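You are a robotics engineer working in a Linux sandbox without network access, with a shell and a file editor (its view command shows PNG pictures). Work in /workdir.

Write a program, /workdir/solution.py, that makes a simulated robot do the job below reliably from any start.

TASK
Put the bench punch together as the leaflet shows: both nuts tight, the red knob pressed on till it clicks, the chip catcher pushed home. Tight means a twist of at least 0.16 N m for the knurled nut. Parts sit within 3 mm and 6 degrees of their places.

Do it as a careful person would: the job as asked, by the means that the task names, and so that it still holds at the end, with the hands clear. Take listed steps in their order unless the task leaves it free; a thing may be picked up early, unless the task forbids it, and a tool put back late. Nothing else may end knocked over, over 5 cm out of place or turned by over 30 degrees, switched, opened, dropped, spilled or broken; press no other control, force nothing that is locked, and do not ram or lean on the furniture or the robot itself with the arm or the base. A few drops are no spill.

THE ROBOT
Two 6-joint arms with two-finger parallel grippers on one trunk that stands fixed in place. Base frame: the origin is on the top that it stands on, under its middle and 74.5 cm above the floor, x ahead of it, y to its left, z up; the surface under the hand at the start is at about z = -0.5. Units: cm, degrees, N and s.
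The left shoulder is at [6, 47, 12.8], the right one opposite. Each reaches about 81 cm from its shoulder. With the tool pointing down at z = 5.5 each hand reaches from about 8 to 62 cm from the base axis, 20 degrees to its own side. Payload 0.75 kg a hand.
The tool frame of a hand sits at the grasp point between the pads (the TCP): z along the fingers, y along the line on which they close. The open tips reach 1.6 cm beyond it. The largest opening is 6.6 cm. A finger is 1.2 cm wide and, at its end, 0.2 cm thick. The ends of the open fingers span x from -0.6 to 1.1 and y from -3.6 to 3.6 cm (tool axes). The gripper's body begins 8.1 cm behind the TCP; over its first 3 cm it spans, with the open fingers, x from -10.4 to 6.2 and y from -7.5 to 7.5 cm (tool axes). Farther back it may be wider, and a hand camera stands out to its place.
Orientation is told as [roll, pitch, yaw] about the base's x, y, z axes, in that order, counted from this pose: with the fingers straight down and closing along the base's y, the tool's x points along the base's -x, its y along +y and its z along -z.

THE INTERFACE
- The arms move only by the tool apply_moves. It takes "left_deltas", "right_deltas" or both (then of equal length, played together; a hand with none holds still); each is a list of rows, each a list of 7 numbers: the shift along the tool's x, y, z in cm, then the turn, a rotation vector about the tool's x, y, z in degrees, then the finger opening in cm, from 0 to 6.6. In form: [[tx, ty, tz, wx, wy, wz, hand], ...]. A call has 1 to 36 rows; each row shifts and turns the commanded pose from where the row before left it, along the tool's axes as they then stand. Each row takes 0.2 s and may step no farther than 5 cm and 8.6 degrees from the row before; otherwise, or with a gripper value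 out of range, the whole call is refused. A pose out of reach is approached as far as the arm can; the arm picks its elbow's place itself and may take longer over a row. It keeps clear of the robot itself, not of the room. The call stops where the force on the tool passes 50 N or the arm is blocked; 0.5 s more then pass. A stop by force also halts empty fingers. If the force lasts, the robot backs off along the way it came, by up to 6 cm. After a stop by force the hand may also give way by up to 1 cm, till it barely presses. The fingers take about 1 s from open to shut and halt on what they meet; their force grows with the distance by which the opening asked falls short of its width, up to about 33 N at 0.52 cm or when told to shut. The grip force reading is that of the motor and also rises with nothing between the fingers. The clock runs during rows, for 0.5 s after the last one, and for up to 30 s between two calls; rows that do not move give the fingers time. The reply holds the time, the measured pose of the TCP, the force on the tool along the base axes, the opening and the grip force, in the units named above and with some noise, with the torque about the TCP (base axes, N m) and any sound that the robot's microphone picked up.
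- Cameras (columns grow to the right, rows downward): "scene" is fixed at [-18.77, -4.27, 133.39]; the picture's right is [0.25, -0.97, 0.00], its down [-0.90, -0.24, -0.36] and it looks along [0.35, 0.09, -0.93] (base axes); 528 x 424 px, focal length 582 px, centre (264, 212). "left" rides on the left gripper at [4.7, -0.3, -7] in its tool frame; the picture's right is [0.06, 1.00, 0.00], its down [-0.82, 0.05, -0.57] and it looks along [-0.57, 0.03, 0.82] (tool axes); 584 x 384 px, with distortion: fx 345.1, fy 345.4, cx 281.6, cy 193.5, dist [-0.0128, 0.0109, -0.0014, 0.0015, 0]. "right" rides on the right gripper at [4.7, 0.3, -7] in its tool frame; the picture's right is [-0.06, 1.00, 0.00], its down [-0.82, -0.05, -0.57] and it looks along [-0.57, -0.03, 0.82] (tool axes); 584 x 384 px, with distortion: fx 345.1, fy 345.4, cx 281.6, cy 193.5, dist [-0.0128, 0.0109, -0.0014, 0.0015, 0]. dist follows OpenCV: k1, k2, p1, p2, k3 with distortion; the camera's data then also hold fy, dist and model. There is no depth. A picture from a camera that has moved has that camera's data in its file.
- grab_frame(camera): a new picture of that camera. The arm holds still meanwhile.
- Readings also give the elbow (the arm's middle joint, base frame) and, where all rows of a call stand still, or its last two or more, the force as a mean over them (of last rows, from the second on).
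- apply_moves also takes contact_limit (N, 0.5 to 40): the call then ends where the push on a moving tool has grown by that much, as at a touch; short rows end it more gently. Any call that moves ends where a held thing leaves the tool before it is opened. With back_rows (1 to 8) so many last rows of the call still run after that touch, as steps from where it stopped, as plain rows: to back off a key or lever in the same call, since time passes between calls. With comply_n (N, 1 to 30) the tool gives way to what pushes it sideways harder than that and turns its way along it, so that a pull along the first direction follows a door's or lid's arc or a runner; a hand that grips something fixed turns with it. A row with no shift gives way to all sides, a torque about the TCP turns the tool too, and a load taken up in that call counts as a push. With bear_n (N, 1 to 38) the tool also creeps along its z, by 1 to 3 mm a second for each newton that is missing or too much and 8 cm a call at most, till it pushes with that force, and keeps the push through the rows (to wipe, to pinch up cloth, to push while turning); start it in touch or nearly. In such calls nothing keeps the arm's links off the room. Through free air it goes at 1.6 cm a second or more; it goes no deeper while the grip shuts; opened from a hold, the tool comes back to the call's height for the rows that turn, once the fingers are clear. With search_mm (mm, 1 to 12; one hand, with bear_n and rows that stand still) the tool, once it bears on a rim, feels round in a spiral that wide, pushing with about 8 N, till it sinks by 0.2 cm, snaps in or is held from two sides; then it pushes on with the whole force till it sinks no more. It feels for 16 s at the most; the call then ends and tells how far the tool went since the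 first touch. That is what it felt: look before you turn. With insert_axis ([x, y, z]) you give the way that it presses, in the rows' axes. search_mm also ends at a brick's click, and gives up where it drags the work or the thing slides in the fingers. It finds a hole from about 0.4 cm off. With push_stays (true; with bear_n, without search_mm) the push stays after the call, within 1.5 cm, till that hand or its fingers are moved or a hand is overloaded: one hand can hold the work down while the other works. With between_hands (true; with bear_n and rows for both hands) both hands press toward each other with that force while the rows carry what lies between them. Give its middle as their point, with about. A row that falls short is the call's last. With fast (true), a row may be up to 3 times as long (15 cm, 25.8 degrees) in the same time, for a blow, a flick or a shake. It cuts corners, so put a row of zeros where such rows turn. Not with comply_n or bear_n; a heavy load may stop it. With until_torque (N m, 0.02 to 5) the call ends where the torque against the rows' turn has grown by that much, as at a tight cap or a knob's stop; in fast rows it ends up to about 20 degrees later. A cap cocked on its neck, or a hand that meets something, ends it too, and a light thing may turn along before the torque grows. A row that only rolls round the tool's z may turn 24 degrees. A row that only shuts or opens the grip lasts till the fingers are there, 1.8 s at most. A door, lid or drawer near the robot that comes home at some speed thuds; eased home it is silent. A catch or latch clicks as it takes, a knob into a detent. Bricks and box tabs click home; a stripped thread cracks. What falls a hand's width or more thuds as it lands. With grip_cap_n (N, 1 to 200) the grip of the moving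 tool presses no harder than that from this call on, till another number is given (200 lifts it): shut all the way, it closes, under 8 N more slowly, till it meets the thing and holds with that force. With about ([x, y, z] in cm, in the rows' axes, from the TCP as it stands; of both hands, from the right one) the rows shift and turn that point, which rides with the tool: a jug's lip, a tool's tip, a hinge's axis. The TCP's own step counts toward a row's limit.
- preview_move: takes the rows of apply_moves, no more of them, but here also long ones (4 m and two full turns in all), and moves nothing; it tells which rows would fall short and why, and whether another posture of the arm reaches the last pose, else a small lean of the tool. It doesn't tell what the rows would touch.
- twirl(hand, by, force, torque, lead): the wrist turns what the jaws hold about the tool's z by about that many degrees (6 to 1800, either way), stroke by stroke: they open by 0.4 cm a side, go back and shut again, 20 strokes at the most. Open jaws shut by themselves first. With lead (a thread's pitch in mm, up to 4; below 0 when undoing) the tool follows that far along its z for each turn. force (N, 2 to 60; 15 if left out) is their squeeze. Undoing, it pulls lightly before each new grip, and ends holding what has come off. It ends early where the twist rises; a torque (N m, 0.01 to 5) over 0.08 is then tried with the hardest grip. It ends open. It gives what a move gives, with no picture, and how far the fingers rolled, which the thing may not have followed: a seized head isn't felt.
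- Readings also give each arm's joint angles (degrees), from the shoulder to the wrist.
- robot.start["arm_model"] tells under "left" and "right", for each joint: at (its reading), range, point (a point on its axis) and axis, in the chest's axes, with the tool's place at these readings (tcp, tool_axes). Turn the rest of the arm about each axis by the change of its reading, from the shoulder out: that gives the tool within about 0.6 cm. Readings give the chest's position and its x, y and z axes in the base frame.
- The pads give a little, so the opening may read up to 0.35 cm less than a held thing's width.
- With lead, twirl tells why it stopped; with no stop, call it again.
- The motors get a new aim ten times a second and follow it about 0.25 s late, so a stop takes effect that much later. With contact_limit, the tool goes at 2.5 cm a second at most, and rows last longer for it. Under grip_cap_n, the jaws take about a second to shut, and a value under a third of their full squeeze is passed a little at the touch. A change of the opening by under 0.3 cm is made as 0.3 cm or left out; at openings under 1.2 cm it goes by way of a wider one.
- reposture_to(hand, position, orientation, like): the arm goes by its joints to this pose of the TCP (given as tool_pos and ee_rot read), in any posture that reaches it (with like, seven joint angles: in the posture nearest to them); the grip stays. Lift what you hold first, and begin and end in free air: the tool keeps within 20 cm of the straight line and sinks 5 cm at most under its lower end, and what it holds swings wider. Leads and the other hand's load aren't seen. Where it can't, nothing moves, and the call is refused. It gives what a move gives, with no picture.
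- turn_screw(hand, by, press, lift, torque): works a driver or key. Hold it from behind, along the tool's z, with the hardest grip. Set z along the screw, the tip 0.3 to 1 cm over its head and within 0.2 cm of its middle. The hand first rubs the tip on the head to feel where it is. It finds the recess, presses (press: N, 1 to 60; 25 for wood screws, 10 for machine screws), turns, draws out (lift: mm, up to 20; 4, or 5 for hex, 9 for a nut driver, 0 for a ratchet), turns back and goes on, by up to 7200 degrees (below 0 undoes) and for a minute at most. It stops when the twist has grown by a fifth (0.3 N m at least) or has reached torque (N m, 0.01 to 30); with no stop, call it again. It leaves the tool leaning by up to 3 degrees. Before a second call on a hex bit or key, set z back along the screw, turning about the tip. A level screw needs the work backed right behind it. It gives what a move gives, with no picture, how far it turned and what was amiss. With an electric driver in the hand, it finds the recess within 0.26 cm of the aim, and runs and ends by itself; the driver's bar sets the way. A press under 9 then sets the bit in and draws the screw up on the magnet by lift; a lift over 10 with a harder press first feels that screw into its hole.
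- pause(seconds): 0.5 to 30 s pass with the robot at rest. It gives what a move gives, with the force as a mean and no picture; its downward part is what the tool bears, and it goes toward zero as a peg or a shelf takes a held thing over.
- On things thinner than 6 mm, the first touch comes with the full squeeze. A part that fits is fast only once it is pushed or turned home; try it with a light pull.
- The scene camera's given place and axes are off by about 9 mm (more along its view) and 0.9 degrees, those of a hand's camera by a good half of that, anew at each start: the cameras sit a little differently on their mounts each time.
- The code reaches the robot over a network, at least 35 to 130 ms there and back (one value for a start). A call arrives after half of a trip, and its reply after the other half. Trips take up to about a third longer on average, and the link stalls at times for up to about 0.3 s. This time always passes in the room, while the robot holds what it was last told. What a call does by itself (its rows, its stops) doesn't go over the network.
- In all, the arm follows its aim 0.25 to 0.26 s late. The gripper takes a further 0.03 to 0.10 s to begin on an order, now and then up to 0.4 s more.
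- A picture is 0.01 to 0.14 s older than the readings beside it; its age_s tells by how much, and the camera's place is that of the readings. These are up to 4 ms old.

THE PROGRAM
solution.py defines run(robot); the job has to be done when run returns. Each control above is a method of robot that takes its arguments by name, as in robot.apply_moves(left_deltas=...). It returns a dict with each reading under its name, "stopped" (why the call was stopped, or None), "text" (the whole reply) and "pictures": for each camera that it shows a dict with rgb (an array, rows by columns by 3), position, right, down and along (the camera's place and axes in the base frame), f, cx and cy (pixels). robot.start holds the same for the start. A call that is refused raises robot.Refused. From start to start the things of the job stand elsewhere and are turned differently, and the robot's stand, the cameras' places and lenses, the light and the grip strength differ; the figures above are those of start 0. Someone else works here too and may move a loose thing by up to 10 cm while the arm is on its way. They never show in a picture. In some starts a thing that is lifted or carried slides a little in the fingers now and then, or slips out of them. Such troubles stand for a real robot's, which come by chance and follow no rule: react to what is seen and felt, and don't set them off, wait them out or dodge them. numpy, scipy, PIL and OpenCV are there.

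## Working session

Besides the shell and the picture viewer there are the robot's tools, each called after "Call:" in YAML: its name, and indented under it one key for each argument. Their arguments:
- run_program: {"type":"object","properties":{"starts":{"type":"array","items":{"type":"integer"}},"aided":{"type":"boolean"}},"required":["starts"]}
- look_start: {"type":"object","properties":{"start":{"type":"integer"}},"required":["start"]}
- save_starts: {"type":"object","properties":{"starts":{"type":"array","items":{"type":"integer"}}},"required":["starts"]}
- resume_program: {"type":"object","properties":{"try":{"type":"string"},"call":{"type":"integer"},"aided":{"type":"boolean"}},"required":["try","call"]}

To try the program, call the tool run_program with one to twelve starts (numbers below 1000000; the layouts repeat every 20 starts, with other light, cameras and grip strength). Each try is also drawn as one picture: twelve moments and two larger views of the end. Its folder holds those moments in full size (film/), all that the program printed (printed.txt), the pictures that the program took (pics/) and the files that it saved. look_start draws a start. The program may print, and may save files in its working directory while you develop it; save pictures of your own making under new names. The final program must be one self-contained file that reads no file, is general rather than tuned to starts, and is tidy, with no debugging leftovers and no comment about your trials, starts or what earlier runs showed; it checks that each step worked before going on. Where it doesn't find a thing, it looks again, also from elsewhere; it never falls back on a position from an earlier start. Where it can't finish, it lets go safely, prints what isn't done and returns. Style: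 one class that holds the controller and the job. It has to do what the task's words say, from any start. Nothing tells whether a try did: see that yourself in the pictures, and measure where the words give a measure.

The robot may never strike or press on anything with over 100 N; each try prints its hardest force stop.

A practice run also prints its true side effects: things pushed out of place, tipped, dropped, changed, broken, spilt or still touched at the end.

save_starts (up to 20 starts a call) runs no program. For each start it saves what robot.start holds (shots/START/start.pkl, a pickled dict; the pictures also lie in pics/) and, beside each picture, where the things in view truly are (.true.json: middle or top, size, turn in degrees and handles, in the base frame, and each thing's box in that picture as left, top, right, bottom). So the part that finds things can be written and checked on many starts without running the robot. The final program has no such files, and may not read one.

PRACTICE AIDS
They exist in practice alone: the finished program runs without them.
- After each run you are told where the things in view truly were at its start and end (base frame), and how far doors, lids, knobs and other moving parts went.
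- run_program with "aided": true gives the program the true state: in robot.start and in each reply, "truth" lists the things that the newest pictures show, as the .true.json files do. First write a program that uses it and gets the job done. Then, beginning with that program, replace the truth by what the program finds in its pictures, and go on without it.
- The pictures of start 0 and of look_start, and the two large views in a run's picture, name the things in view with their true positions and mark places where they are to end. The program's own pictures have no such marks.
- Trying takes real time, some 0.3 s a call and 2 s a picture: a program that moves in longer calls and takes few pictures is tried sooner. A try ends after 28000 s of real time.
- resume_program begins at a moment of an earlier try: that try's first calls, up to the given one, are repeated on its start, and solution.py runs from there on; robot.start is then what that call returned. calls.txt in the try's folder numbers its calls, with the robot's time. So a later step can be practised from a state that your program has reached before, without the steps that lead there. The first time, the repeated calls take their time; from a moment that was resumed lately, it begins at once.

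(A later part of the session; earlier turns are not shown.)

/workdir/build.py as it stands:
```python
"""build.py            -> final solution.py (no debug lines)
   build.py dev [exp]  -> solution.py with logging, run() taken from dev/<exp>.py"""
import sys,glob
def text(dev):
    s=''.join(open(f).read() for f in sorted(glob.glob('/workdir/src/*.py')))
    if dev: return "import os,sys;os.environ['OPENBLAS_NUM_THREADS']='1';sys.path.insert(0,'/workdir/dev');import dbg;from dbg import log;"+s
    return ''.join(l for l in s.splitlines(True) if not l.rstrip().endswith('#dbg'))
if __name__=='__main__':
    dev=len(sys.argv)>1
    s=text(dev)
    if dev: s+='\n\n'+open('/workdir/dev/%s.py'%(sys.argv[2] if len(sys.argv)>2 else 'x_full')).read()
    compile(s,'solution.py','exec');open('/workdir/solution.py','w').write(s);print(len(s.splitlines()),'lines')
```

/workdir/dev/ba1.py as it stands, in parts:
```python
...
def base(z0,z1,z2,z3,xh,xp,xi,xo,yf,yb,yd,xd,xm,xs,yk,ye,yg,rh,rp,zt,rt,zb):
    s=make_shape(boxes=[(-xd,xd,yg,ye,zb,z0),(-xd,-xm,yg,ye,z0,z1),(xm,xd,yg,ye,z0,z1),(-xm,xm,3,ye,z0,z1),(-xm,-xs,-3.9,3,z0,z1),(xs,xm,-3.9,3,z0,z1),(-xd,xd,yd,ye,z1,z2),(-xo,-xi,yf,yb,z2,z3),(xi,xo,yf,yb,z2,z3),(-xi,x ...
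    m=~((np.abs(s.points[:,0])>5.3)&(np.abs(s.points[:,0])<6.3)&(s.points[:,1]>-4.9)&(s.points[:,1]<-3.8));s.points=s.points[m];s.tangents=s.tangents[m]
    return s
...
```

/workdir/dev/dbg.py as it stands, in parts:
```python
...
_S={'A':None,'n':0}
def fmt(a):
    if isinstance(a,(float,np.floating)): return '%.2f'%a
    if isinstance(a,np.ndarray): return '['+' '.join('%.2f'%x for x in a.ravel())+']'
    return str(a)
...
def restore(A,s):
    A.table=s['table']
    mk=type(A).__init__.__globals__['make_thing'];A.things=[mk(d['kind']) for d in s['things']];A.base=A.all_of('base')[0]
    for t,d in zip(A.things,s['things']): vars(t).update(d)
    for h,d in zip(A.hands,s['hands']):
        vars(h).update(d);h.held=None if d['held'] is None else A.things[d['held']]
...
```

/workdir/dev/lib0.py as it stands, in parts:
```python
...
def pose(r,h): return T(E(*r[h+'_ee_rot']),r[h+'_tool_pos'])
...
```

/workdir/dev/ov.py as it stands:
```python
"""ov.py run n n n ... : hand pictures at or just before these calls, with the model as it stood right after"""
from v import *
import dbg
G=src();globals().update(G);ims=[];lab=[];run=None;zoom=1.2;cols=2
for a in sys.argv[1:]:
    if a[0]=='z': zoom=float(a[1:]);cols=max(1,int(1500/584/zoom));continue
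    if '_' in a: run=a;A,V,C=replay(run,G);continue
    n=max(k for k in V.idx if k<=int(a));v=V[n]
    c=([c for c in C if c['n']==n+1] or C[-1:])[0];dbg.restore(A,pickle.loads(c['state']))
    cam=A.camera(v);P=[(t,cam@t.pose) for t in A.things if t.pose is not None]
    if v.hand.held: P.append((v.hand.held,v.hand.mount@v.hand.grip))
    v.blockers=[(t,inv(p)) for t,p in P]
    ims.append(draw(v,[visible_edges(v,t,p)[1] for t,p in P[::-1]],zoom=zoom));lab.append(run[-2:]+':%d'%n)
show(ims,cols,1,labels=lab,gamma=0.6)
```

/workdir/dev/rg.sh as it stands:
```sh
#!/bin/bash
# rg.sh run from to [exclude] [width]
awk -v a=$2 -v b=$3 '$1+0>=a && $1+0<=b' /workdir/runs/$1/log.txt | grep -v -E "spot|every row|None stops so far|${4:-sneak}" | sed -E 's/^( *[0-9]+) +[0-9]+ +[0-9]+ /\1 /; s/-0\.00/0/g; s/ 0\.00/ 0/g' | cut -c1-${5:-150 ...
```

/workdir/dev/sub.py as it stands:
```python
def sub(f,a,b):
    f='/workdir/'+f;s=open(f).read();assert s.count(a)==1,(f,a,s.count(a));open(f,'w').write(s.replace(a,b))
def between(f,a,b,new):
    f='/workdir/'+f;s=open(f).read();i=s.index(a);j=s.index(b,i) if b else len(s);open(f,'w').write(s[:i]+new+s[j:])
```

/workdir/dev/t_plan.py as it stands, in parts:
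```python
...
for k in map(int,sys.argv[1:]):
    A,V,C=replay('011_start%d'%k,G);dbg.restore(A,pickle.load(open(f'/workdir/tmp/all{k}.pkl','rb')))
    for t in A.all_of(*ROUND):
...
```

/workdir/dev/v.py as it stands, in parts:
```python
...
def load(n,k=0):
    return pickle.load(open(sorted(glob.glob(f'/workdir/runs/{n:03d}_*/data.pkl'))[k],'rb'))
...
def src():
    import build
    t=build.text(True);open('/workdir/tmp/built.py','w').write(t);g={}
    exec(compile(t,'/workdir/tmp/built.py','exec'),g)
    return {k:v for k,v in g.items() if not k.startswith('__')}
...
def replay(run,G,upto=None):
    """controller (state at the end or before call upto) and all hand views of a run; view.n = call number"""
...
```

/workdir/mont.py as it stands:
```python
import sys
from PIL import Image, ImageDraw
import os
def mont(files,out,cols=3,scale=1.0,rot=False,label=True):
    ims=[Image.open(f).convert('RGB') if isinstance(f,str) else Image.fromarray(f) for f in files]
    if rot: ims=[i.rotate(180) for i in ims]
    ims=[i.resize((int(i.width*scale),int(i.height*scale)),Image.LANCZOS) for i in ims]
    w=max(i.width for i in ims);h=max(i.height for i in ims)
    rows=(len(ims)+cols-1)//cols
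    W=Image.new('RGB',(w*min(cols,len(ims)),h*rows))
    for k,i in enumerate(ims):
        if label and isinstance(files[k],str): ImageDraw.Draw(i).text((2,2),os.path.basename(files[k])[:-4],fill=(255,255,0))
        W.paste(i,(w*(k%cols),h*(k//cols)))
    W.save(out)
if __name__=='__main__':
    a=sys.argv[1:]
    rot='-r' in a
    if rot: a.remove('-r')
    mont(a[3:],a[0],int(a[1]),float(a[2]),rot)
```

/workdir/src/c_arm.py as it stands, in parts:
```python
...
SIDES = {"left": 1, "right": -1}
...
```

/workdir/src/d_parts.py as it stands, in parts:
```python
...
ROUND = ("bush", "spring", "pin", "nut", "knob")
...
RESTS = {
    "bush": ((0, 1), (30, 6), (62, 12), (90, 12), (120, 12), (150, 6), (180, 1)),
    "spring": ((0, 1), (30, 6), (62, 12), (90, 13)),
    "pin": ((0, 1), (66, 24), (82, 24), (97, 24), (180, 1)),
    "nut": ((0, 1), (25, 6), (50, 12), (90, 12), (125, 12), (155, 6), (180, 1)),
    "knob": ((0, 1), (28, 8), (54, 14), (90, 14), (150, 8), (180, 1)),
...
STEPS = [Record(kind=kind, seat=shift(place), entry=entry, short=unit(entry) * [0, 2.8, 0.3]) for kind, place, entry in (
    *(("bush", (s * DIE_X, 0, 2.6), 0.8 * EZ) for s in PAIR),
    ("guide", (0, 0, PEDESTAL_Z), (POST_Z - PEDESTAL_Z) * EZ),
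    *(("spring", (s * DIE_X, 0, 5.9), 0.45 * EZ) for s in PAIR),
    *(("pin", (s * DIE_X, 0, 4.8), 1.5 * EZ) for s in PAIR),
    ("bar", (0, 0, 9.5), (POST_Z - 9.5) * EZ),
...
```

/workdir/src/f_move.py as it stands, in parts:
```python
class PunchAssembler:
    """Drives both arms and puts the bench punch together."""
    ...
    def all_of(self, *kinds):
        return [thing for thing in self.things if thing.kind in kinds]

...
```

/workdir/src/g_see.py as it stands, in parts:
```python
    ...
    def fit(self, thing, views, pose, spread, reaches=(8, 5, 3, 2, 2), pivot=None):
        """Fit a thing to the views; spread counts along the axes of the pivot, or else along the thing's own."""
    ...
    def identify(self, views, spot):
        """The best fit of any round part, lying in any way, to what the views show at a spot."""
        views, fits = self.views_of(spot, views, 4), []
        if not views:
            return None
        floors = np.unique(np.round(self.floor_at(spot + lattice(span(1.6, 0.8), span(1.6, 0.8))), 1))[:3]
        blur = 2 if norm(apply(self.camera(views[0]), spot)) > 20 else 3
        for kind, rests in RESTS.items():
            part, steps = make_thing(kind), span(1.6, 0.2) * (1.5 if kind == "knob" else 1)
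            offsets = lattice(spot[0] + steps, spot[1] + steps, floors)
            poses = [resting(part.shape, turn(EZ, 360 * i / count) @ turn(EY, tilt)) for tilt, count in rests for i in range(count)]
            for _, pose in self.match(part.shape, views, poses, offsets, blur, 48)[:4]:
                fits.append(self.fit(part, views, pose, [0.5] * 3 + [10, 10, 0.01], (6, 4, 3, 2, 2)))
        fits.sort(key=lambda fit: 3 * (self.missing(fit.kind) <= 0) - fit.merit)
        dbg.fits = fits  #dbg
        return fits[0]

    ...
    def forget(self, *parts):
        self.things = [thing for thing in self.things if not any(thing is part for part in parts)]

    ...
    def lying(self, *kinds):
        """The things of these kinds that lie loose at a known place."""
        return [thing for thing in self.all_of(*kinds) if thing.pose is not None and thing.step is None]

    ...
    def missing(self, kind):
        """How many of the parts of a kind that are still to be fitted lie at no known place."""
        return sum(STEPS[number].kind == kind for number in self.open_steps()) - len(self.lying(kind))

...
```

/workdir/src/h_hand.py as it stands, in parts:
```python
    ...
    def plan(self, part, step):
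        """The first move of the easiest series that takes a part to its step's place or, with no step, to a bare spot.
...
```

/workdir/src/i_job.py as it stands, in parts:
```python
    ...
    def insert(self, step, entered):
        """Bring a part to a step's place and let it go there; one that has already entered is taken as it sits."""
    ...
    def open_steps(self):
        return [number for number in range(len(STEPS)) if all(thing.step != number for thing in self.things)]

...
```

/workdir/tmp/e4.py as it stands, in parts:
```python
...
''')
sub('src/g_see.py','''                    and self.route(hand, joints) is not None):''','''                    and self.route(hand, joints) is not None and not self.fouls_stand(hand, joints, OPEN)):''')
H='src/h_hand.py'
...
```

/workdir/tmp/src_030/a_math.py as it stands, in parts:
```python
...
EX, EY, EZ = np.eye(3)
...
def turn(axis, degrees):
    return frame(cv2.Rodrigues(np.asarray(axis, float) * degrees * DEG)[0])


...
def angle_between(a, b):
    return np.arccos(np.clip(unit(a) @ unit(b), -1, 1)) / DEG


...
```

```bash
cd /workdir && grep -h -E "inspect (pin|spring . bush|nut . spr)" runs/030_start9/log.txt | cut -c1-140; ls tmp/all*.pkl | tr '\n' ' '; cd dev; (timeout 560 python3 - <<'E'
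from v import *
import dbg,time
G=src();globals().update(G)
PunchAssembler.fouls_stand=lambda *a:False
PunchAssembler.park=lambda *a:None
import glob,re
for f in sorted(glob.glob('/workdir/tmp/all*.pkl'))[:4]:
    k=int(re.findall(r'\d+',f)[0])
    A,V,C=replay('011_start%d'%k,G);dbg.restore(A,pickle.load(open(f,'rb')));dbg._S['echo']=False
    G['log']=lambda *a:print(' '.join(dbg.fmt(x) for x in a[1:-1]),end=' | ')
    for t in A.all_of(*ROUND):
        t.step=None
        if t.kind=='knob' and t.merit<27: A.forget(t)
    for h in A.hands: h.read=np.array([12*SIDES[h.name],-22,105,0,90,0.]);h.tried=[];h.bound_for=[]
    print('\nstart',k);t0=time.time()
    for n,step in enumerate(STEPS):
        L=A.lying(step.kind)
        if not L: continue
        part=min(L,key=lambda t:-t.pose[2,2]);m=A.plan(part,step)
        if m is None: print('   NONE',step.kind,part.pose[:3,3],angle_between(part.pose[:3,2],EZ))
        part.step=n;part.pose=A.base.pose@step.seat
    print(time.time()-t0)
E
)
```

```text
 288   620   96 inspect pin 0
 302   644  100 inspect pin 2 pin 0.90 21.60 tilt 0.39 [29.08 -23.03 -0.21] [-0.08 0.20 -0.05]
 340   717  109 inspect pin 4 bush 0.55 5.42 tilt 50.87 [37.52 -11.30 -0.53] [2.21 -0.90 0.66]
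 358   746  116 inspect pin 4 pin 0.49 7.04 tilt 82.87 [35.36 -10.07 -0.59] [0.02 0.41 0.38]
 410   819  126 inspect pin 3 spring 0.72 14.46 tilt 59.30 [37.01 -11.38 -0.27] [1.65 -1.31 0.33]
tmp/all20.pkl tmp/all21.pkl tmp/all22.pkl tmp/all23.pkl tmp/all24.pkl tmp/all25.pkl tmp/all28.pkl tmp/all29.pkl tmp/all30.pkl tmp/all31.pkl 
start 20
18.996225118637085

start 21
16.0724093914032

start 22
21.308451175689697

start 23
17.981821298599243
```

```bash
cd /workdir && cat > tmp/e.py <<'E'
import sys;sys.path.insert(0,'/workdir/dev')
from sub import *
sub('src/g_see.py','''        for kind, rests in RESTS.items():
''','''        for kind in sorted({STEPS[number].kind for number in self.open_steps()} & set(ROUND)):
''')
sub('src/g_see.py','for tilt, count in rests for i in range(count)]','''
                     for tilt, count in RESTS[kind] for i in range(count)]''')
sub('src/g_see.py','turn(EY, tilt)) \n','turn(EY, tilt))\n')
sub('src/g_see.py','"""The best fit of any round part, lying in any way,','"""The best fit of any round part still to be fitted, lying in any way,')
E
python3 tmp/e.py; python3 build.py dev x_full
```

```text
1883 lines
```

```bash
cd /workdir && cat > tmp/e.py <<'E'
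import sys;sys.path.insert(0,'/workdir/dev')
from sub import *
between('src/g_see.py','        fits.sort(key=lambda fit: 3 *','    def gather','''        return max(fits, key=lambda fit: fit.merit - 3 * (self.missing(fit.kind) <= 0), default=None)

''')
E
python3 tmp/e.py; python3 build.py dev x_full
```

```text
1881 lines
```

Call:
run_program:
  starts: [42,43,44,45]
  aided: true

```text
start 42: the program ran to its end; ended at 538 s after 244 calls; force stops 0; side effects: none; picture: runs/031_start42/film.png
truly, at the start (base frame, cm): bench punch base middle [28.4, 2.4, 5.8], turned -77.0 degrees; chip catcher middle [25.3, 33.7, 1.5], turned 96.0 degrees; guide block middle [43.2, 41.3, 2.3], turned -89.0 degrees; press bar middle [32.6, 34.6, 2.3], turned -83.0 degrees; die bush middle [41.1, -15.3, 1.5], turned 71.0 degrees; punch spring middle [21.2, -14.4, 1.8], turned -4.0 degrees; cutter pin middle [20.6, -17.6, 3.0], turned 96.0 degrees; die bush middle [36.6, -11.9, 0.8], turned -1.0 degrees; punch spring middle [24.5, -25.6, 1.8], turned -54.0 degrees; cutter pin middle [38.0, -22.9, 3.0], turned 158.0 degrees; knurled nut middle [26.9, -12.9, 1.1], turned 84.0 degrees; knurled nut middle [17.7, -28.9, 0.9], turned -32.0 degrees; palm knob middle [25.8, 24.4, 2.0], turned 176.0 degrees; punch parts board middle [32.5, -22.5, 1.6], turned -94.0 degrees; punch bar board middle [34.1, 31.5, 0.7], turned -83.0 degrees; punch leaflet middle [60.3, 1.2, 13.1], turned -91.0 degrees
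truly, at the end (base frame, cm): bench punch base middle [28.4, 2.4, 5.8], turned -77.0 degrees; chip catcher middle [25.3, 33.7, 1.5], turned 96.0 degrees; guide block middle [28.5, 2.4, 5.3], turned -77.0 degrees; press bar middle [32.6, 34.6, 2.3], turned -83.0 degrees; punch spring middle [21.2, -14.4, 1.8], turned -4.0 degrees; cutter pin middle [20.6, -17.6, 3.0], turned 96.0 degrees; punch spring middle [24.5, -25.6, 1.8], turned -54.0 degrees; cutter pin middle [38.0, -22.9, 3.0], turned 158.0 degrees; knurled nut middle [26.9, -12.9, 1.1], turned 84.0 degrees; knurled nut middle [17.7, -28.9, 0.9], turned -32.0 degrees; palm knob middle [25.8, 24.4, 2.0], turned 176.0 degrees; punch bar board middle [34.1, 31.5, 0.7], turned -83.0 degrees; punch parts board middle [32.5, -22.5, 1.6], turned -94.0 degrees
Stopped, as the guide is no longer where it was seen. Not fitted: guide, spring, spring, pin, pin, bar, nut, nut, knob, catcher.

start 43: the program ran to its end; ended at 1704 s after 913 calls; force stops 0; side effects: none; picture: runs/031_start43/film.png
truly, at the start (base frame, cm): bench punch base middle [30.8, -0.8, 5.1], turned -15.0 degrees; chip catcher middle [26.0, 31.4, 0.8], turned 39.0 degrees; guide block middle [48.6, 29.2, 0.7], turned -124.0 degrees; press bar middle [36.1, 24.5, 2.0], turned -92.0 degrees; die bush middle [24.0, -35.7, 0.8], turned 128.0 degrees; punch spring middle [37.5, -20.4, 1.1], turned -145.0 degrees; cutter pin middle [41.4, -34.4, 2.3], turned 114.0 degrees; die bush middle [32.7, -23.1, 0.8], turned -25.0 degrees; punch spring middle [36.3, -29.0, 1.1], turned 148.0 degrees; cutter pin middle [23.5, -20.7, 2.3], turned 88.0 degrees; knurled nut middle [20.0, -26.2, 0.6], turned 142.0 degrees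; knurled nut middle [18.0, -34.8, 0.3], turned 52.0 degrees; palm knob middle [22.6, 14.3, 1.3], turned -18.0 degrees; punch parts board middle [32.3, -28.4, 0.9], turned -91.0 degrees; punch leaflet middle [57.9, -4.5, 12.4], turned -91.0 degrees; punch bar board middle [33.9, 24.6, 0.0], turned -92.0 degrees
truly, at the end (base frame, cm): bench punch base middle [30.3, -2.0, 5.1], turned -16.0 degrees; chip catcher middle [26.0, 31.4, 0.8], turned 39.0 degrees; guide block middle [30.3, -2.0, 4.6], turned -16.0 degrees; press bar middle [30.4, -2.1, 9.6], turned -15.0 degrees; die bush middle [34.2, -3.2, 2.6], turned -159.0 degrees; punch spring middle [26.5, -0.8, 6.3], turned -119.0 degrees; die bush middle [26.5, -1.0, 2.6], turned 6.0 degrees; punch spring middle [34.1, -3.0, 6.3], turned 180.0 degrees; knurled nut middle [20.5, 0.7, 10.6], turned 162.0 degrees; knurled nut middle [18.0, -34.8, 0.3], turned 52.0 degrees; punch parts board middle [32.3, -28.4, 0.9], turned -91.0 degrees; punch bar board middle [33.9, 24.6, 0.0], turned -92.0 degrees
Stopped, as the base is not where it was. Not fitted: nut, nut, knob, catcher.

start 44: the program ran to its end; ended at 1740 s after 872 calls; force stops 0; side effects: none; picture: runs/031_start44/film.png
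truly, at the start (base frame, cm): bench punch base middle [26.2, -4.3, 5.6], turned 159.0 degrees; chip catcher middle [19.9, 27.2, 1.3], turned -78.0 degrees; guide block middle [46.1, 26.7, 1.9], turned -122.0 degrees; press bar middle [33.8, 18.7, 2.5], turned -92.0 degrees; die bush middle [18.0, -24.4, 1.3], turned 108.0 degrees; punch spring middle [23.1, -34.9, 1.6], turned -49.0 degrees; cutter pin middle [35.6, -24.5, 2.8], turned 120.0 degrees; die bush middle [31.0, -40.3, 1.3], turned 169.0 degrees; punch spring middle [36.2, -32.7, 1.6], turned 0.0 degrees; cutter pin middle [27.8, -33.3, 2.8], turned -122.0 degrees; knurled nut middle [21.7, -39.6, 1.1], turned -86.0 degrees; knurled nut middle [28.4, -23.1, 0.6], turned 160.0 degrees; palm knob middle [23.1, 13.6, 1.8], turned -137.0 degrees; punch bar board middle [31.6, 18.8, 0.5], turned -92.0 degrees; punch leaflet middle [55.8, -9.2, 12.9], turned -92.0 degrees; punch parts board middle [29.8, -32.6, 1.4], turned -92.0 degrees
truly, at the end (base frame, cm): bench punch base middle [26.1, -4.5, 5.6], turned 159.0 degrees; chip catcher middle [27.0, -2.5, 1.2], turned 159.0 degrees; guide block middle [26.1, -4.5, 5.1], turned 159.0 degrees; press bar middle [26.2, -4.5, 10.2], turned -21.0 degrees; punch spring middle [22.3, -3.1, 6.8], turned -24.0 degrees; punch spring middle [29.8, -5.8, 6.8], turned -21.0 degrees; knurled nut middle [16.6, -0.9, 11.1], turned -30.0 degrees; knurled nut middle [35.6, -8.2, 11.1], turned -59.0 degrees; palm knob middle [26.2, -4.5, 11.7], turned -142.0 degrees; punch parts board middle [29.8, -32.6, 1.4], turned -92.0 degrees; punch bar board middle [31.6, 18.8, 0.5], turned -92.0 degrees
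The bench punch is together.

start 45: the program ran to its end; ended at 2134 s after 1101 calls; force stops 0; side effects: none; picture: runs/031_start45/film.png
truly, at the start (base frame, cm): bench punch base middle [23.1, -2.7, 5.7], turned -176.0 degrees; chip catcher middle [20.6, 33.3, 1.5], turned 6.0 degrees; guide block middle [40.3, 21.2, 2.5], turned -99.0 degrees; press bar middle [32.8, 22.4, 2.6], turned -99.0 degrees; die bush middle [13.2, -20.1, 0.7], turned -104.0 degrees; punch spring middle [25.9, -35.6, 1.8], turned -62.0 degrees; cutter pin middle [23.3, -22.4, 2.9], turned 121.0 degrees; die bush middle [29.8, -22.4, 1.4], turned 117.0 degrees; punch spring middle [17.8, -26.4, 1.8], turned -116.0 degrees; cutter pin middle [36.5, -32.7, 2.9], turned -95.0 degrees; knurled nut middle [18.9, -31.1, 1.3], turned -35.0 degrees; knurled nut middle [35.6, -19.1, 1.0], turned 174.0 degrees; palm knob middle [18.8, 14.9, 1.9], turned -29.0 degrees; punch bar board middle [30.7, 22.7, 0.7], turned -99.0 degrees; punch parts board middle [27.3, -28.4, 1.6], turned -95.0 degrees; punch leaflet middle [54.7, -7.2, 13.0], turned -94.0 degrees
truly, at the end (base frame, cm): bench punch base middle [23.3, -3.4, 5.7], turned -176.0 degrees; chip catcher middle [23.1, -1.1, 1.4], turned -176.0 degrees; guide block middle [23.2, -3.3, 5.3], turned 4.0 degrees; press bar middle [23.3, -3.4, 10.3], turned -176.0 degrees; knurled nut middle [33.5, -2.7, 11.2], turned -37.0 degrees; knurled nut middle [13.1, -4.1, 11.2], turned -2.0 degrees; palm knob middle [23.3, -3.4, 11.8], turned -26.0 degrees; punch parts board middle [27.2, -28.4, 1.6], turned -95.0 degrees; punch bar board middle [30.7, 22.7, 0.7], turned -99.0 degrees
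The bench punch is together.
```

```bash
cd /workdir; for s in 42 43 44 45; do echo == $s; grep -E "TROUB|WIND|GAVE|Error" runs/031_start$s/log.txt | cut -c1-120; done; dev/rg.sh 031_start42 175 250
```

```text
== 42
 209   439   82 TROUBLE 2 the guide sticks
 216   456   83 TROUBLE 2 the guide is no longer where it was seen
 221   471   84 TROUBLE 2 the guide is no longer where it was seen
 226   488   85 TROUBLE 2 the guide is no longer where it was seen
 238   517   86 TROUBLE 2 the fingers missed the guide
 243   531   87 TROUBLE 2 the guide is no longer where it was seen
== 43
 421   706  104 TROUBLE 3 the spring would not go in
 530   916  112 TROUBLE 3 the spring would not go in
 902  1684  144 TROUBLE 8 the base is not where it was
 904  1688  145 TROUBLE 8 the base is not where it was
 906  1690  146 TROUBLE 8 the base is not where it was
 908  1692  147 TROUBLE 8 the base is not where it was
 910  1694  148 TROUBLE 8 the base is not where it was
 912  1696  149 TROUBLE 8 the base is not where it was
== 44
 204   404   81 TROUBLE 2 the guide does not sit right
== 45
 112   239   84 TROUBLE 1 the right arm was stopped on its way
 360   719  116 TROUBLE 4 the spring would not go in
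 175   slide [0.05 0.02 5.34 0.05 0.01 5.59]
 176   in hand guide 0.71 130.42 True [0.00 0 0 0.86 -3.75 -0.19]
 176   base 1.00 53.00 True [-0.01 0.02 0.01 -0.08 0.07 -0.07]
 176   bound [0.12 -0.06 4.65 0.06 0.01 6.25] [0.09 -0.03 5.45 -0.58 -4.49 0.17] TRUE [0.00 0 10.90]t4 y-76 base [-0.02 -0.20 -0.04]
 178   in hand guide 0.73 122.77 True [-0.05 -0.01 0.08 -0.05 -3.05 -0.02]
 178   base 1.00 57.00 True [0.00 -0.01 0.01 -0.01 0.03 0.02]
 179   slide [0.11 -0.05 6.38 0.11 0.03 6.40]
 180   slide [0.18 0.01 6.04 0.18 0.04 6.24]
 181   in hand guide 0.72 120.37 True [0.06 0.01 -0.07 0.12 0.56 0.16]
 181   base 1.00 59.00 True [0.01 0 0 -0.01 0.02 -0.07]
 181   bound [0.11 0.03 6.22 0.11 0.03 6.21] [0.11 0.03 6.22 0.01 0.01 0.01] TRUE [0.12 0.07 11.70]t1 y-76 base [-0.01 -0.18 -0.04]
 183   in hand guide 0.73 120.78 True [0.08 0.01 0 -1.27 -0.23 -0.13]
 183   base 1.00 57.00 True [0 -0.01 0 -0.03 0.05 0.05]
 184   slide [0.05 0.10 6.19 0.05 0.05 6.26]
 185   slide [0.05 0.09 6.11 0.05 0.07 6.32]
 186   in hand guide 0.69 113.63 True [0.05 0 0 0.31 0.27 0.08]
 186   base 1.00 58.00 True [0.01 0.01 -0.01 -0.02 0.03 -0.02]
 186   bound [0.00 0.07 6.18 0 0.05 6.29] [0.00 0.06 6.23 -0.10 -0.30 -0.07] TRUE [0.12 0.07 11.70]t0 y-77 base [-0.01 -0.18 -0.04]
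 188   in hand guide 0.71 116.72 True [0.00 0 -0.01 0.31 0.06 0.05]
 188   base 1.00 58.00 True [0.00 0 0 -0.01 0.04 -0.01]
 189   slide [-0.01 0.03 6.20 -0.01 0.06 6.28]
 190   in hand guide 0.71 117.10 True [-0.01 0 0 0.14 -0.08 0.02]
 190   base 1.00 58.00 True [0.00 0.01 0 -0.02 0.04 0]
 190   bound [-0.01 0.02 6.18 -0.01 0.04 6.29] [-0.01 0.03 6.24 0.04 -0.31 0.05] TRUE [0.12 0.07 11.70]t1 y-76 base [-0.02 -0.17 -0.04]
 192   in hand guide 0.70 117.32 True [-0.02 0 0 -0.20 0.03 -0.01]
 192   base 1.00 58.00 True [-0.04 -0.04 0.01 -0.05 0.06 0]
 193   slide [0.06 0.02 6.15 0.06 0.07 6.25]
 194   slide [0.06 0.03 6.15 0.06 0.08 6.25]
 195   in hand guide 0.80 133.72 True [-0.04 0.01 0 -0.66 0.12 -0.05]
 195   base 1.00 59.00 True [0.03 0.04 0.01 -0.02 0.02 0]
 195   bound [0.07 0.02 6.18 0.07 0.06 6.23] [0.07 0.04 6.21 0.90 -0.13 0.12] TRUE [0.12 0.07 11.70]t1 y-76 base [-0.02 -0.18 -0.04]
 197   in hand guide 0.72 120.72 True [0.05 0 0 0.27 -0.10 0.04]
 197   base 1.00 59.00 True [0.01 -0.01 0 0.01 0.06 0.02]
 198   slide [-0.02 0.02 6.11 -0.02 0.06 6.36]
 199   slide [-0.02 0.03 6.11 -0.02 0.07 6.36]
 200   in hand guide 0.73 121.46 True [0.02 0 0.01 -0.09 0.25 0]
 200   base 1.00 57.00 True [0 0.01 0 -0.04 0.04 0]
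 200   bound [-0.04 0.02 6.15 -0.04 0.06 6.30] [-0.04 0.04 6.22 0.35 -0.41 0.11] TRUE [0.12 0.07 11.70]t1 y-76 base [-0.01 -0.18 -0.04]
 202   in hand guide 0.71 117.54 True [-0.01 0 0 0.25 -0.01 0.04]
 202   base 1.00 60.00 True [0.03 -0.01 0 0.02 0 0]
 203   slide [-0.03 0.04 6.21 -0.03 0.07 6.27]
 204   slide [-0.03 0.04 6.16 -0.03 0.07 6.26]
 205   in hand guide 0.71 116.85 True [0 0 0 0.24 -0.05 0.03]
 205   base 1.00 57.00 True [-0.04 0.02 0 -0.03 0.06 0.01]
 205   bound [0 0.01 6.14 0 0.04 6.28] [0 0.02 6.21 0.16 -0.39 0.07] TRUE [0.12 0.07 11.70]t1 y-76 base [-0.02 -0.19 -0.04]
 207   in hand guide 0.73 120.60 True [-0.01 0 0.02 0.04 -0.13 0]
 207   base 1.00 60.00 True [-0.02 -0.03 0.01 -0.06 0.04 -0.02]
 208   slide [0.02 -0.02 5.74 0.02 -0.03 5.84]
 209   slide [-0.01 0.08 4.91 -0.01 0.05 4.98]
 209 TROUBLE 2 the guide sticks
 213   base 0.73 379.21 True [0.10 0 -0.05 0.17 -0.06 -0.02]
 216   before grip 0.22 40.17 [-0.02 0.02 0 0 0.01 0.01]
 216 TROUBLE 2 the guide is no longer where it was seen
 218   base 0.89 379.91 True [0.02 0.02 -0.02 -0.05 -0.08 0.14]
 221   before grip 0.23 49.42 [-0.21 -0.03 0 0 -0.02 -0.18]
 221 TROUBLE 2 the guide is no longer where it was seen
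 223   base 0.79 430.28 True [0.01 0 -0.03 0.16 -0.07 -0.12]
 226   before grip 0.30 56.98 [-0.02 -0.08 0 0 -0.01 0.16]
 226 TROUBLE 2 the guide is no longer where it was seen
 228   base 0.77 416.18 True [0.05 -0.01 0.02 0.05 -0.07 0.07]
 231   before grip 0.33 68.58 [-0.05 -0.09 0 0 0.02 -0.27]
 236   gripped guide 0 3.58
 238 TROUBLE 2 the fingers missed the guide
 240   base 0.93 392.30 True [-0.05 0 -0.03 -0.05 -0.17 0.02]
 243   before grip 0.22 43.03 [-0.02 -0.08 0 0.01 0.02 -0.47]
 243 TROUBLE 2 the guide is no longer where it was seen
```

```bash
cd /workdir && dev/rg.sh 031_start42 130 175 "sneak|  base" 130; echo; dev/rg.sh 031_start44 180 222 "sneak|  base" 140
```

```text
 130   in hand bush 1.00 65.00 True [-0.01 0 0.07 -0.06 5.07 -0.02]
 134   hover 0 [0.01 0.06 0.32]
 135   down 0 [0.21 0.16 0.72]
 136   down -0.40 [0.22 0.16 0.71]
 137   in hand bush 1.00 63.00 True [-0.01 0 0.03 -0.07 0.50 -0.02]
 137   seen [0.23 0.16 -0.11] TRUE [-4.00 0.05 3.50]t0 y10 [4.22 0 4.30]t4 y-144 base [0 -0.17 -0.04]
 142   hover 1 [-0.26 0.16 0.43]
 143   down 0 [0.02 0.08 0.05]
 144   in hand bush 1.00 51.00 True [0.00 0 -0.01 0.02 -0.84 0]
 144   seen [-0.01 0.04 -0.73] TRUE [-4.00 0.05 3.50]t0 y10 [4.00 -0.05 3.60]t6 y-144 base [-0.02 -0.14 -0.04]
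 150   trace 12:0.0 12:0.0 13:0.0 13:0.0 13:0.0
 150 confirm bush 0.97 12.44 0.02 [0.02 0 0 -0.16 0.18 0] TRUE [-4.00 0.04 3.50]t0 y10 [4.00 -0.04 3.50]t0 y-144 base [-0.03 -0.15
 150 DONE 1 bush
 154 inspect guide 2 guide 0.83 72.80 tilt 7.82 [43.25 41.38 1.43] [-0.06 -0.01 -0.14]
 155 plan guide 0.52 l7:1.7 l0:0.1 [28.51 2.23]
 157   before grip 0.61 112.22 [0.03 0.01 0 -0.01 -0.07 0.23]
 162   gripped guide 3.57 3.58
 164   in hand guide 0.71 142.55 True [-0.04 -0.12 0.03 0.01 -0.13 -0.07]
 166   in hand guide 0.75 150.86 True [-0.01 0 0.04 0.43 -0.36 0.21]
 170   hover 0 [-0.05 0.06 0.19 -0.05 0.04 0.19]
 171   down 6.63 [0.04 0.04 6.73 0.04 0.03 6.86]
 172   in hand guide 0.77 152.19 True [0.07 0.01 -0.09 0.69 0.32 0.11]
 172   seen [-0.04 0.08 -0.54 -0.04 -0.01 -0.53] TRUE [-0.07 0.12 12.30]t1 y-77 base [0 -0.18 -0.04]
 173   slide [0.13 0.06 6.06 0.13 -0.01 6.19]
 174   slide [0.06 0.02 5.38 0.06 0.01 5.55]
 175   slide [0.05 0.02 5.34 0.05 0.01 5.59]

 180   in hand guide 0.71 151.79 True [0.00 0 -0.01 -0.02 0.03 0]
 180   bound [0.05 -0.03 0.30 0.05 0.06 0.37] [0.05 0.01 0.34 0.65 -0.19 0.25] TRUE [0.00 0 5.70]t1 y159 base [-0.30 -0.28 -0.12]
 182   in hand guide 0.70 149.42 True [0.00 0 0 0.02 0.02 -0.01]
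 183   slide [0.12 0.08 0.34 0.12 0.13 0.36]
 184   slide [0.10 0.07 0.34 0.10 0.11 0.36]
 185   in hand guide 0.73 156.45 True [0 0 0.01 0.02 -0.05 0.01]
 185   bound [0.06 0.09 0.33 0.06 0.10 0.34] [0.06 0.09 0.33 0.27 -0.04 0.02] TRUE [-0.04 0.09 5.70]t1 y159 base [-0.31 -0.29 -0.12]
 187   in hand guide 0.74 157.35 True [0 0 0 0.14 0 -0.02]
 188   slide [0.09 -0.05 0.26 0.09 0.01 0.34]
 189   in hand guide 0.72 152.31 True [0.00 0 0 -0.12 0.02 0.01]
 189   bound [0.10 -0.03 0.28 0.10 0.02 0.38] [0.10 -0.01 0.33 0.23 -0.28 0.13] TRUE [0.00 0 5.70]t1 y159 base [-0.33 -0.28 -0.12]
 191   in hand guide 0.71 151.94 True [0.00 0 0 -0.04 0 0.01]
 192   slide [0.13 0.04 0.39 0.13 0.12 0.36]
 193   in hand guide 0.72 154.38 True [0.00 0 0 -0.09 -0.01 0.01]
 193   bound [0.06 0.06 0.34 0.06 0.10 0.33] [0.06 0.08 0.33 0.12 0.03 0.10] TRUE [-0.04 0.09 5.70]t1 y159 base [-0.29 -0.31 -0.12]
 195   in hand guide 0.71 151.47 True [0 0 0 -0.31 -0.11 0.09]
 196   slide [0.07 -0.04 0.30 0.07 0.05 0.27]
 202   trace 44:0.5 40:0.5 51:0.6 51:0.6 20:0.3
 202 confirm guide 0.60 44.21 0.49 [0.01 0 0.49 -0.94 0.36 0.28] TRUE [0.00 0 5.50]t0 y159 base [-0.19 -0.32 -0.12]
 204   trace 87:0.5 89:0.5 89:0.5 88:0.5 88:0.5
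 204 confirm guide 0.67 87.40 0.51 [-0.10 -0.27 0.44 -2.05 1.06 0.93] TRUE [0.00 0 5.50]t0 y159 base [-0.14 0.05 -0.12]
 204 TROUBLE 2 the guide does not sit right
 209   before grip 0.35 57.13 [-0.09 0.04 0 0.01 0.01 0.20]
 214   gripped guide 3.55 3.58
 215   in hand guide 0.74 112.67 False [0.34 0 0.45 0.74 0.23 0.68]
 221   trace 92:0.1 92:0.1 92:0.1 78:0.0 93:0.1
 221 confirm guide 0.85 92.04 0.09 [-0.03 0.07 0.06 1.41 0.08 0.03] TRUE [-0.04 0.09 5.50]t0 y159 base [-0.18 -0.35 -0.12]
 221 DONE 2 guide
```

```bash
cd /workdir && dev/rg.sh 031_start43 305 425 "sneak|  base" 120 | head -50; echo; dev/rg.sh 031_start43 875 904 sneak 140
```

```text
 305   in hand guide 0.72 120.42 False [0.10 0.03 -0.15 -0.46 4.21 0.52]
 306   slide [-0.05 -0.02 5.09 -0.05 0.02 5.05]
 307   slide [-0.04 -0.01 3.83 -0.04 0.06 3.86]
 308   slide [-0.05 -0.03 2.64 -0.05 0.06 2.67]
 309   slide [-0.07 0 1.49 -0.08 0.06 1.47]
 310   slide [-0.06 -0.03 0.39 -0.06 0.07 0.41]
 311   slide [-0.05 -0.03 0.26 -0.05 0.08 0.28]
 317   trace 82:0.1 71:0.1 93:0.1 69:0.1 86:0.1
 317 confirm guide 0.78 82.31 0.08 [0.02 0.07 0.06 1.60 0.34 0.20] TRUE [0.00 0 5.50]t0 y-19 base [0.38 0.29 0.01]
 317 DONE 2 guide
 321 inspect spring 2 spring 0.76 16.12 tilt 0.46 [37.17 -20.58 -0.09] [0.02 0.07 0]
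 322 plan spring 0.41 r0:1.6 r0:0.1 [26.45 -0.08]
 324   before grip 0.78 94.57 [0.07 0.01 0 -0.03 -0.02 0]
 329   gripped spring 1.58 1.64
 331   in hand spring 0.80 53.67 True [-0.05 -0.02 -0.02 0.83 0.12 0]
 333   in hand spring 0.64 43.72 True [0.03 0.01 -0.05 -0.23 -0.79 0]
 337   hover 0 [0.00 0.02 0.45]
 338   down -0.35 [0 0.11 0.60]
 339   in hand spring 0.64 43.17 True [0.02 0 -0.02 0.57 -0.32 0]
 339   seen [0.05 0.09 0.20] TRUE [-3.95 0.12 7.60]t2 y-120 base [0.43 0.17 0.01]
 344   hover 1 [-0.04 -0.16 0.40]
 345   down -0.35 [0.00 0.11 0.67]
 346   in hand spring 0.70 45.97 True [0.00 0 -0.01 -0.03 -0.04 0]
 346   seen [0 0.10 0.22] TRUE [-4.08 0.19 7.60]t2 y-120 base [0.43 0.16 0.01]
 351   hover 2 [0.04 -0.10 0.16]
 352   down -0.35 [0.03 0 0.29]
 353   down -0.75 [0.04 0.07 0.29]
 354   in hand spring 0.65 42.15 True [0.01 -0.01 -0.01 -0.50 -0.39 0]
 354   seen [0.14 -0.01 -0.07] TRUE [-4.05 0.08 7.20]t2 y-120 base [0.48 0.07 0.01]
 359   hover 3 [0.03 -0.01 0.31]
 360   down -0.35 [0.04 0.27 0.75]
 361   in hand spring 0.63 40.88 True [0.01 0 -0.02 0.06 -0.05 0]
 361   seen [0.01 0.28 0.28] TRUE [-4.15 0.36 7.60]t2 y-120 base [0.46 0.09 0.01]
 366   hover 4 [0 -0.04 0.42]
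 367   down -0.35 [0.02 0.20 0.77]
 368   in hand spring 0.64 41.33 True [0 0 0 -0.01 -0.12 0]
 368   seen [0.00 0.23 0.32] TRUE [-4.15 0.36 7.60]t2 y-121 base [0.45 0.12 0.01]
 373   hover 5 [0.16 -0.13 0.32]
 374   down -0.35 [0.04 0.03 0.40]
 375   down -0.75 [0.05 0.06 0.39]
 376   in hand spring 0.66 42.21 True [0.02 0 -0.05 -0.11 -0.06 0]
 376   seen [0.09 -0.01 0] TRUE [-4.08 0.18 7.30]t3 y-120 base [0.47 0.07 0.01]
 381   hover 6 [0.07 0.01 0.34]
 382   down -0.35 [0.13 0.19 0.81]
 383   in hand spring 0.73 47.49 True [-0.01 0 0.03 0.03 0.15 0]
 383   seen [0.15 0.22 0.34] TRUE [-4.05 0.39 7.60]t2 y-121 base [0.50 0.07 0.01]
 388   hover 7 [0.02 -0.07 0.38]
 389   down -0.35 [0.02 0.20 0.80]
 390   in hand spring 0.73 47.67 True [0 0 -0.01 0.03 -0.14 0]
 390   seen [-0.01 0.21 0.35] TRUE [-4.15 0.36 7.60]t2 y-121 base [0.47 0.08 0.01]

 875   twist 0.38 -135.15 -136.61
 876   twist 0.36 -134.35 -135.74
 877   twist 0.36 -133.55 -134.80
 878   twist 0.36 -132.75 -134.30
 879   twist 0.40 -131.95 -133.41
 880   bear [0.00 0 0] [-1.10 -9.50 -16.50] [-0.02 -0.59 0.08]
 881   in hand nut 0.42 37.51 False [-0.38 -0.10 0.74 0.14 -2.84 0]
 881   stroke [-0.37 -0.50 -0.47] TRUE [-10.15 -0.64 11.60]t0 y164 base [0.17 -0.48 0.01]
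 883   back [-0.04 -0.99 1.78] 0.08
 887   back [0.06 0.06 -0.08] -0.13
 888   gripped nut 2.36 2.64
 889   bear [0 0 -5.00] [1.30 -0.60 5.50] [0 0 -0.01]
 890   >> apply_moves stopped in row 2 (right hand): the torque grew by the amount asked; the commanded pose is now the measured one stopped
 891   bear [0 0 -8.00] [1.20 1.40 10.80] [-0.01 0.01 -0.01]
 892   twist -0.07 -163.06 -164.55
 893   twist 0.29 -162.26 -164.45
 894   twist 0.49 -161.46 -163.90
 895   bear [0.00 0 0] [2.10 3.10 1.90] [0.01 0.02 0.02]
 896   in hand nut 0.35 19.81 False [0.28 0.06 0.48 0.15 -9.92 0.01]
 896   stroke [-0.27 -0.37 -0.84] TRUE [-10.15 -0.64 11.50]t0 y162 base [0.07 -0.48 0.01]
 902   base 0.22 133.50 True [0.02 -0.02 -0.04 0.08 -0.10 0.30]
 902 TROUBLE 8 the base is not where it was
 904   base 0.25 223.29 True [0.09 -0.04 -0.01 0.07 -0.19 -0.46]
 904 TROUBLE 8 the base is not where it was
```

```bash
cd /workdir && grep -E "bench|draw|calibr" runs/031_start43/log.txt | cut -c1-220; grep -E "  base " runs/031_start43/log.txt | awk '{printf "%s:%s/%d ", $1,$5,$6}'; cd dev; python3 ov.py 031_start43 354 339 896 904
```

```text
  13    31    3 calibrated left [-0.00 -0.29 0.28 -5.10 1.33 2.43] -1.10 [1.19 2.08 1.11 0.81 2.15 0.90]
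  45    89    8 calibrated right [0.59 0.25 0.13 -2.13 0.66 0.95] -0.88 [1.05 2.33 1.45 1.14 2.12 1.26 1.04 2.45 0.85 0.75 1.23 1.75]
  63   113   45 bench [1.93 -0.48 0.30 -5.11 1.46 2.51] [0.68 0.18 0.17 -2.14 0.74 1.33] -0.91 [30.44 -1.06] -14.57
  71   162   73 draw 3.05 [-0.50 -1.00 0.00 0.00 0.00 -6.00] left
  78   175   74 drawn 2.28 [-0.05 -0.68 0.00 0.00 0.00 -3.90]
78:0.85/718 95:0.67/125 101:0.66/72 107:0.69/585 123:0.68/105 129:0.71/70 135:0.73/706 269:1.00/22 276:1.00/20 283:1.00/20 290:1.00/21 293:1.00/21 295:0.77/36 298:1.00/26 300:0.88/28 303:0.96/26 305:0.83/39 317:0.76/1038 333:0.64/220 339:0.69/146 346:0.68/145 354:0.62/124 361:0.66/134 368:0.67/132 376:0.64/132 383:0.60/125 390:0.61/126 397:0.68/137 405:0.62/124 413:0.64/131 420:0.63/129 429:0.73/763 445:0.61/211 451:0.67/140 458:0.70/136 465:0.66/132 472:0.70/137 479:0.68/134 486:0.66/129 493:0.66/133 500:0.62/124 508:0.68/134 515:0.60/123 522:0.65/131 529:0.65/129 538:0.80/781 554:0.60/181 561:0.71/132 568:0.66/124 575:0.66/122 582:0.68/127 589:0.63/117 597:0.68/131 603:0.62/595 622:0.69/185 628:0.52/111 634:0.62/688 650:0.70/294 661:0.63/173 668:0.71/180 675:0.58/535 691:0.63/192 702:0.59/154 709:0.56/141 716:0.54/139 723:0.60/653 740:0.63/15 747:1.00/5 755:0.80/637 773:0.62/161 780:0.85/139 902:0.22/133 904:0.25/223 906:0.27/253 908:0.27/244 910:0.29/265 912:0.28/254 
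```

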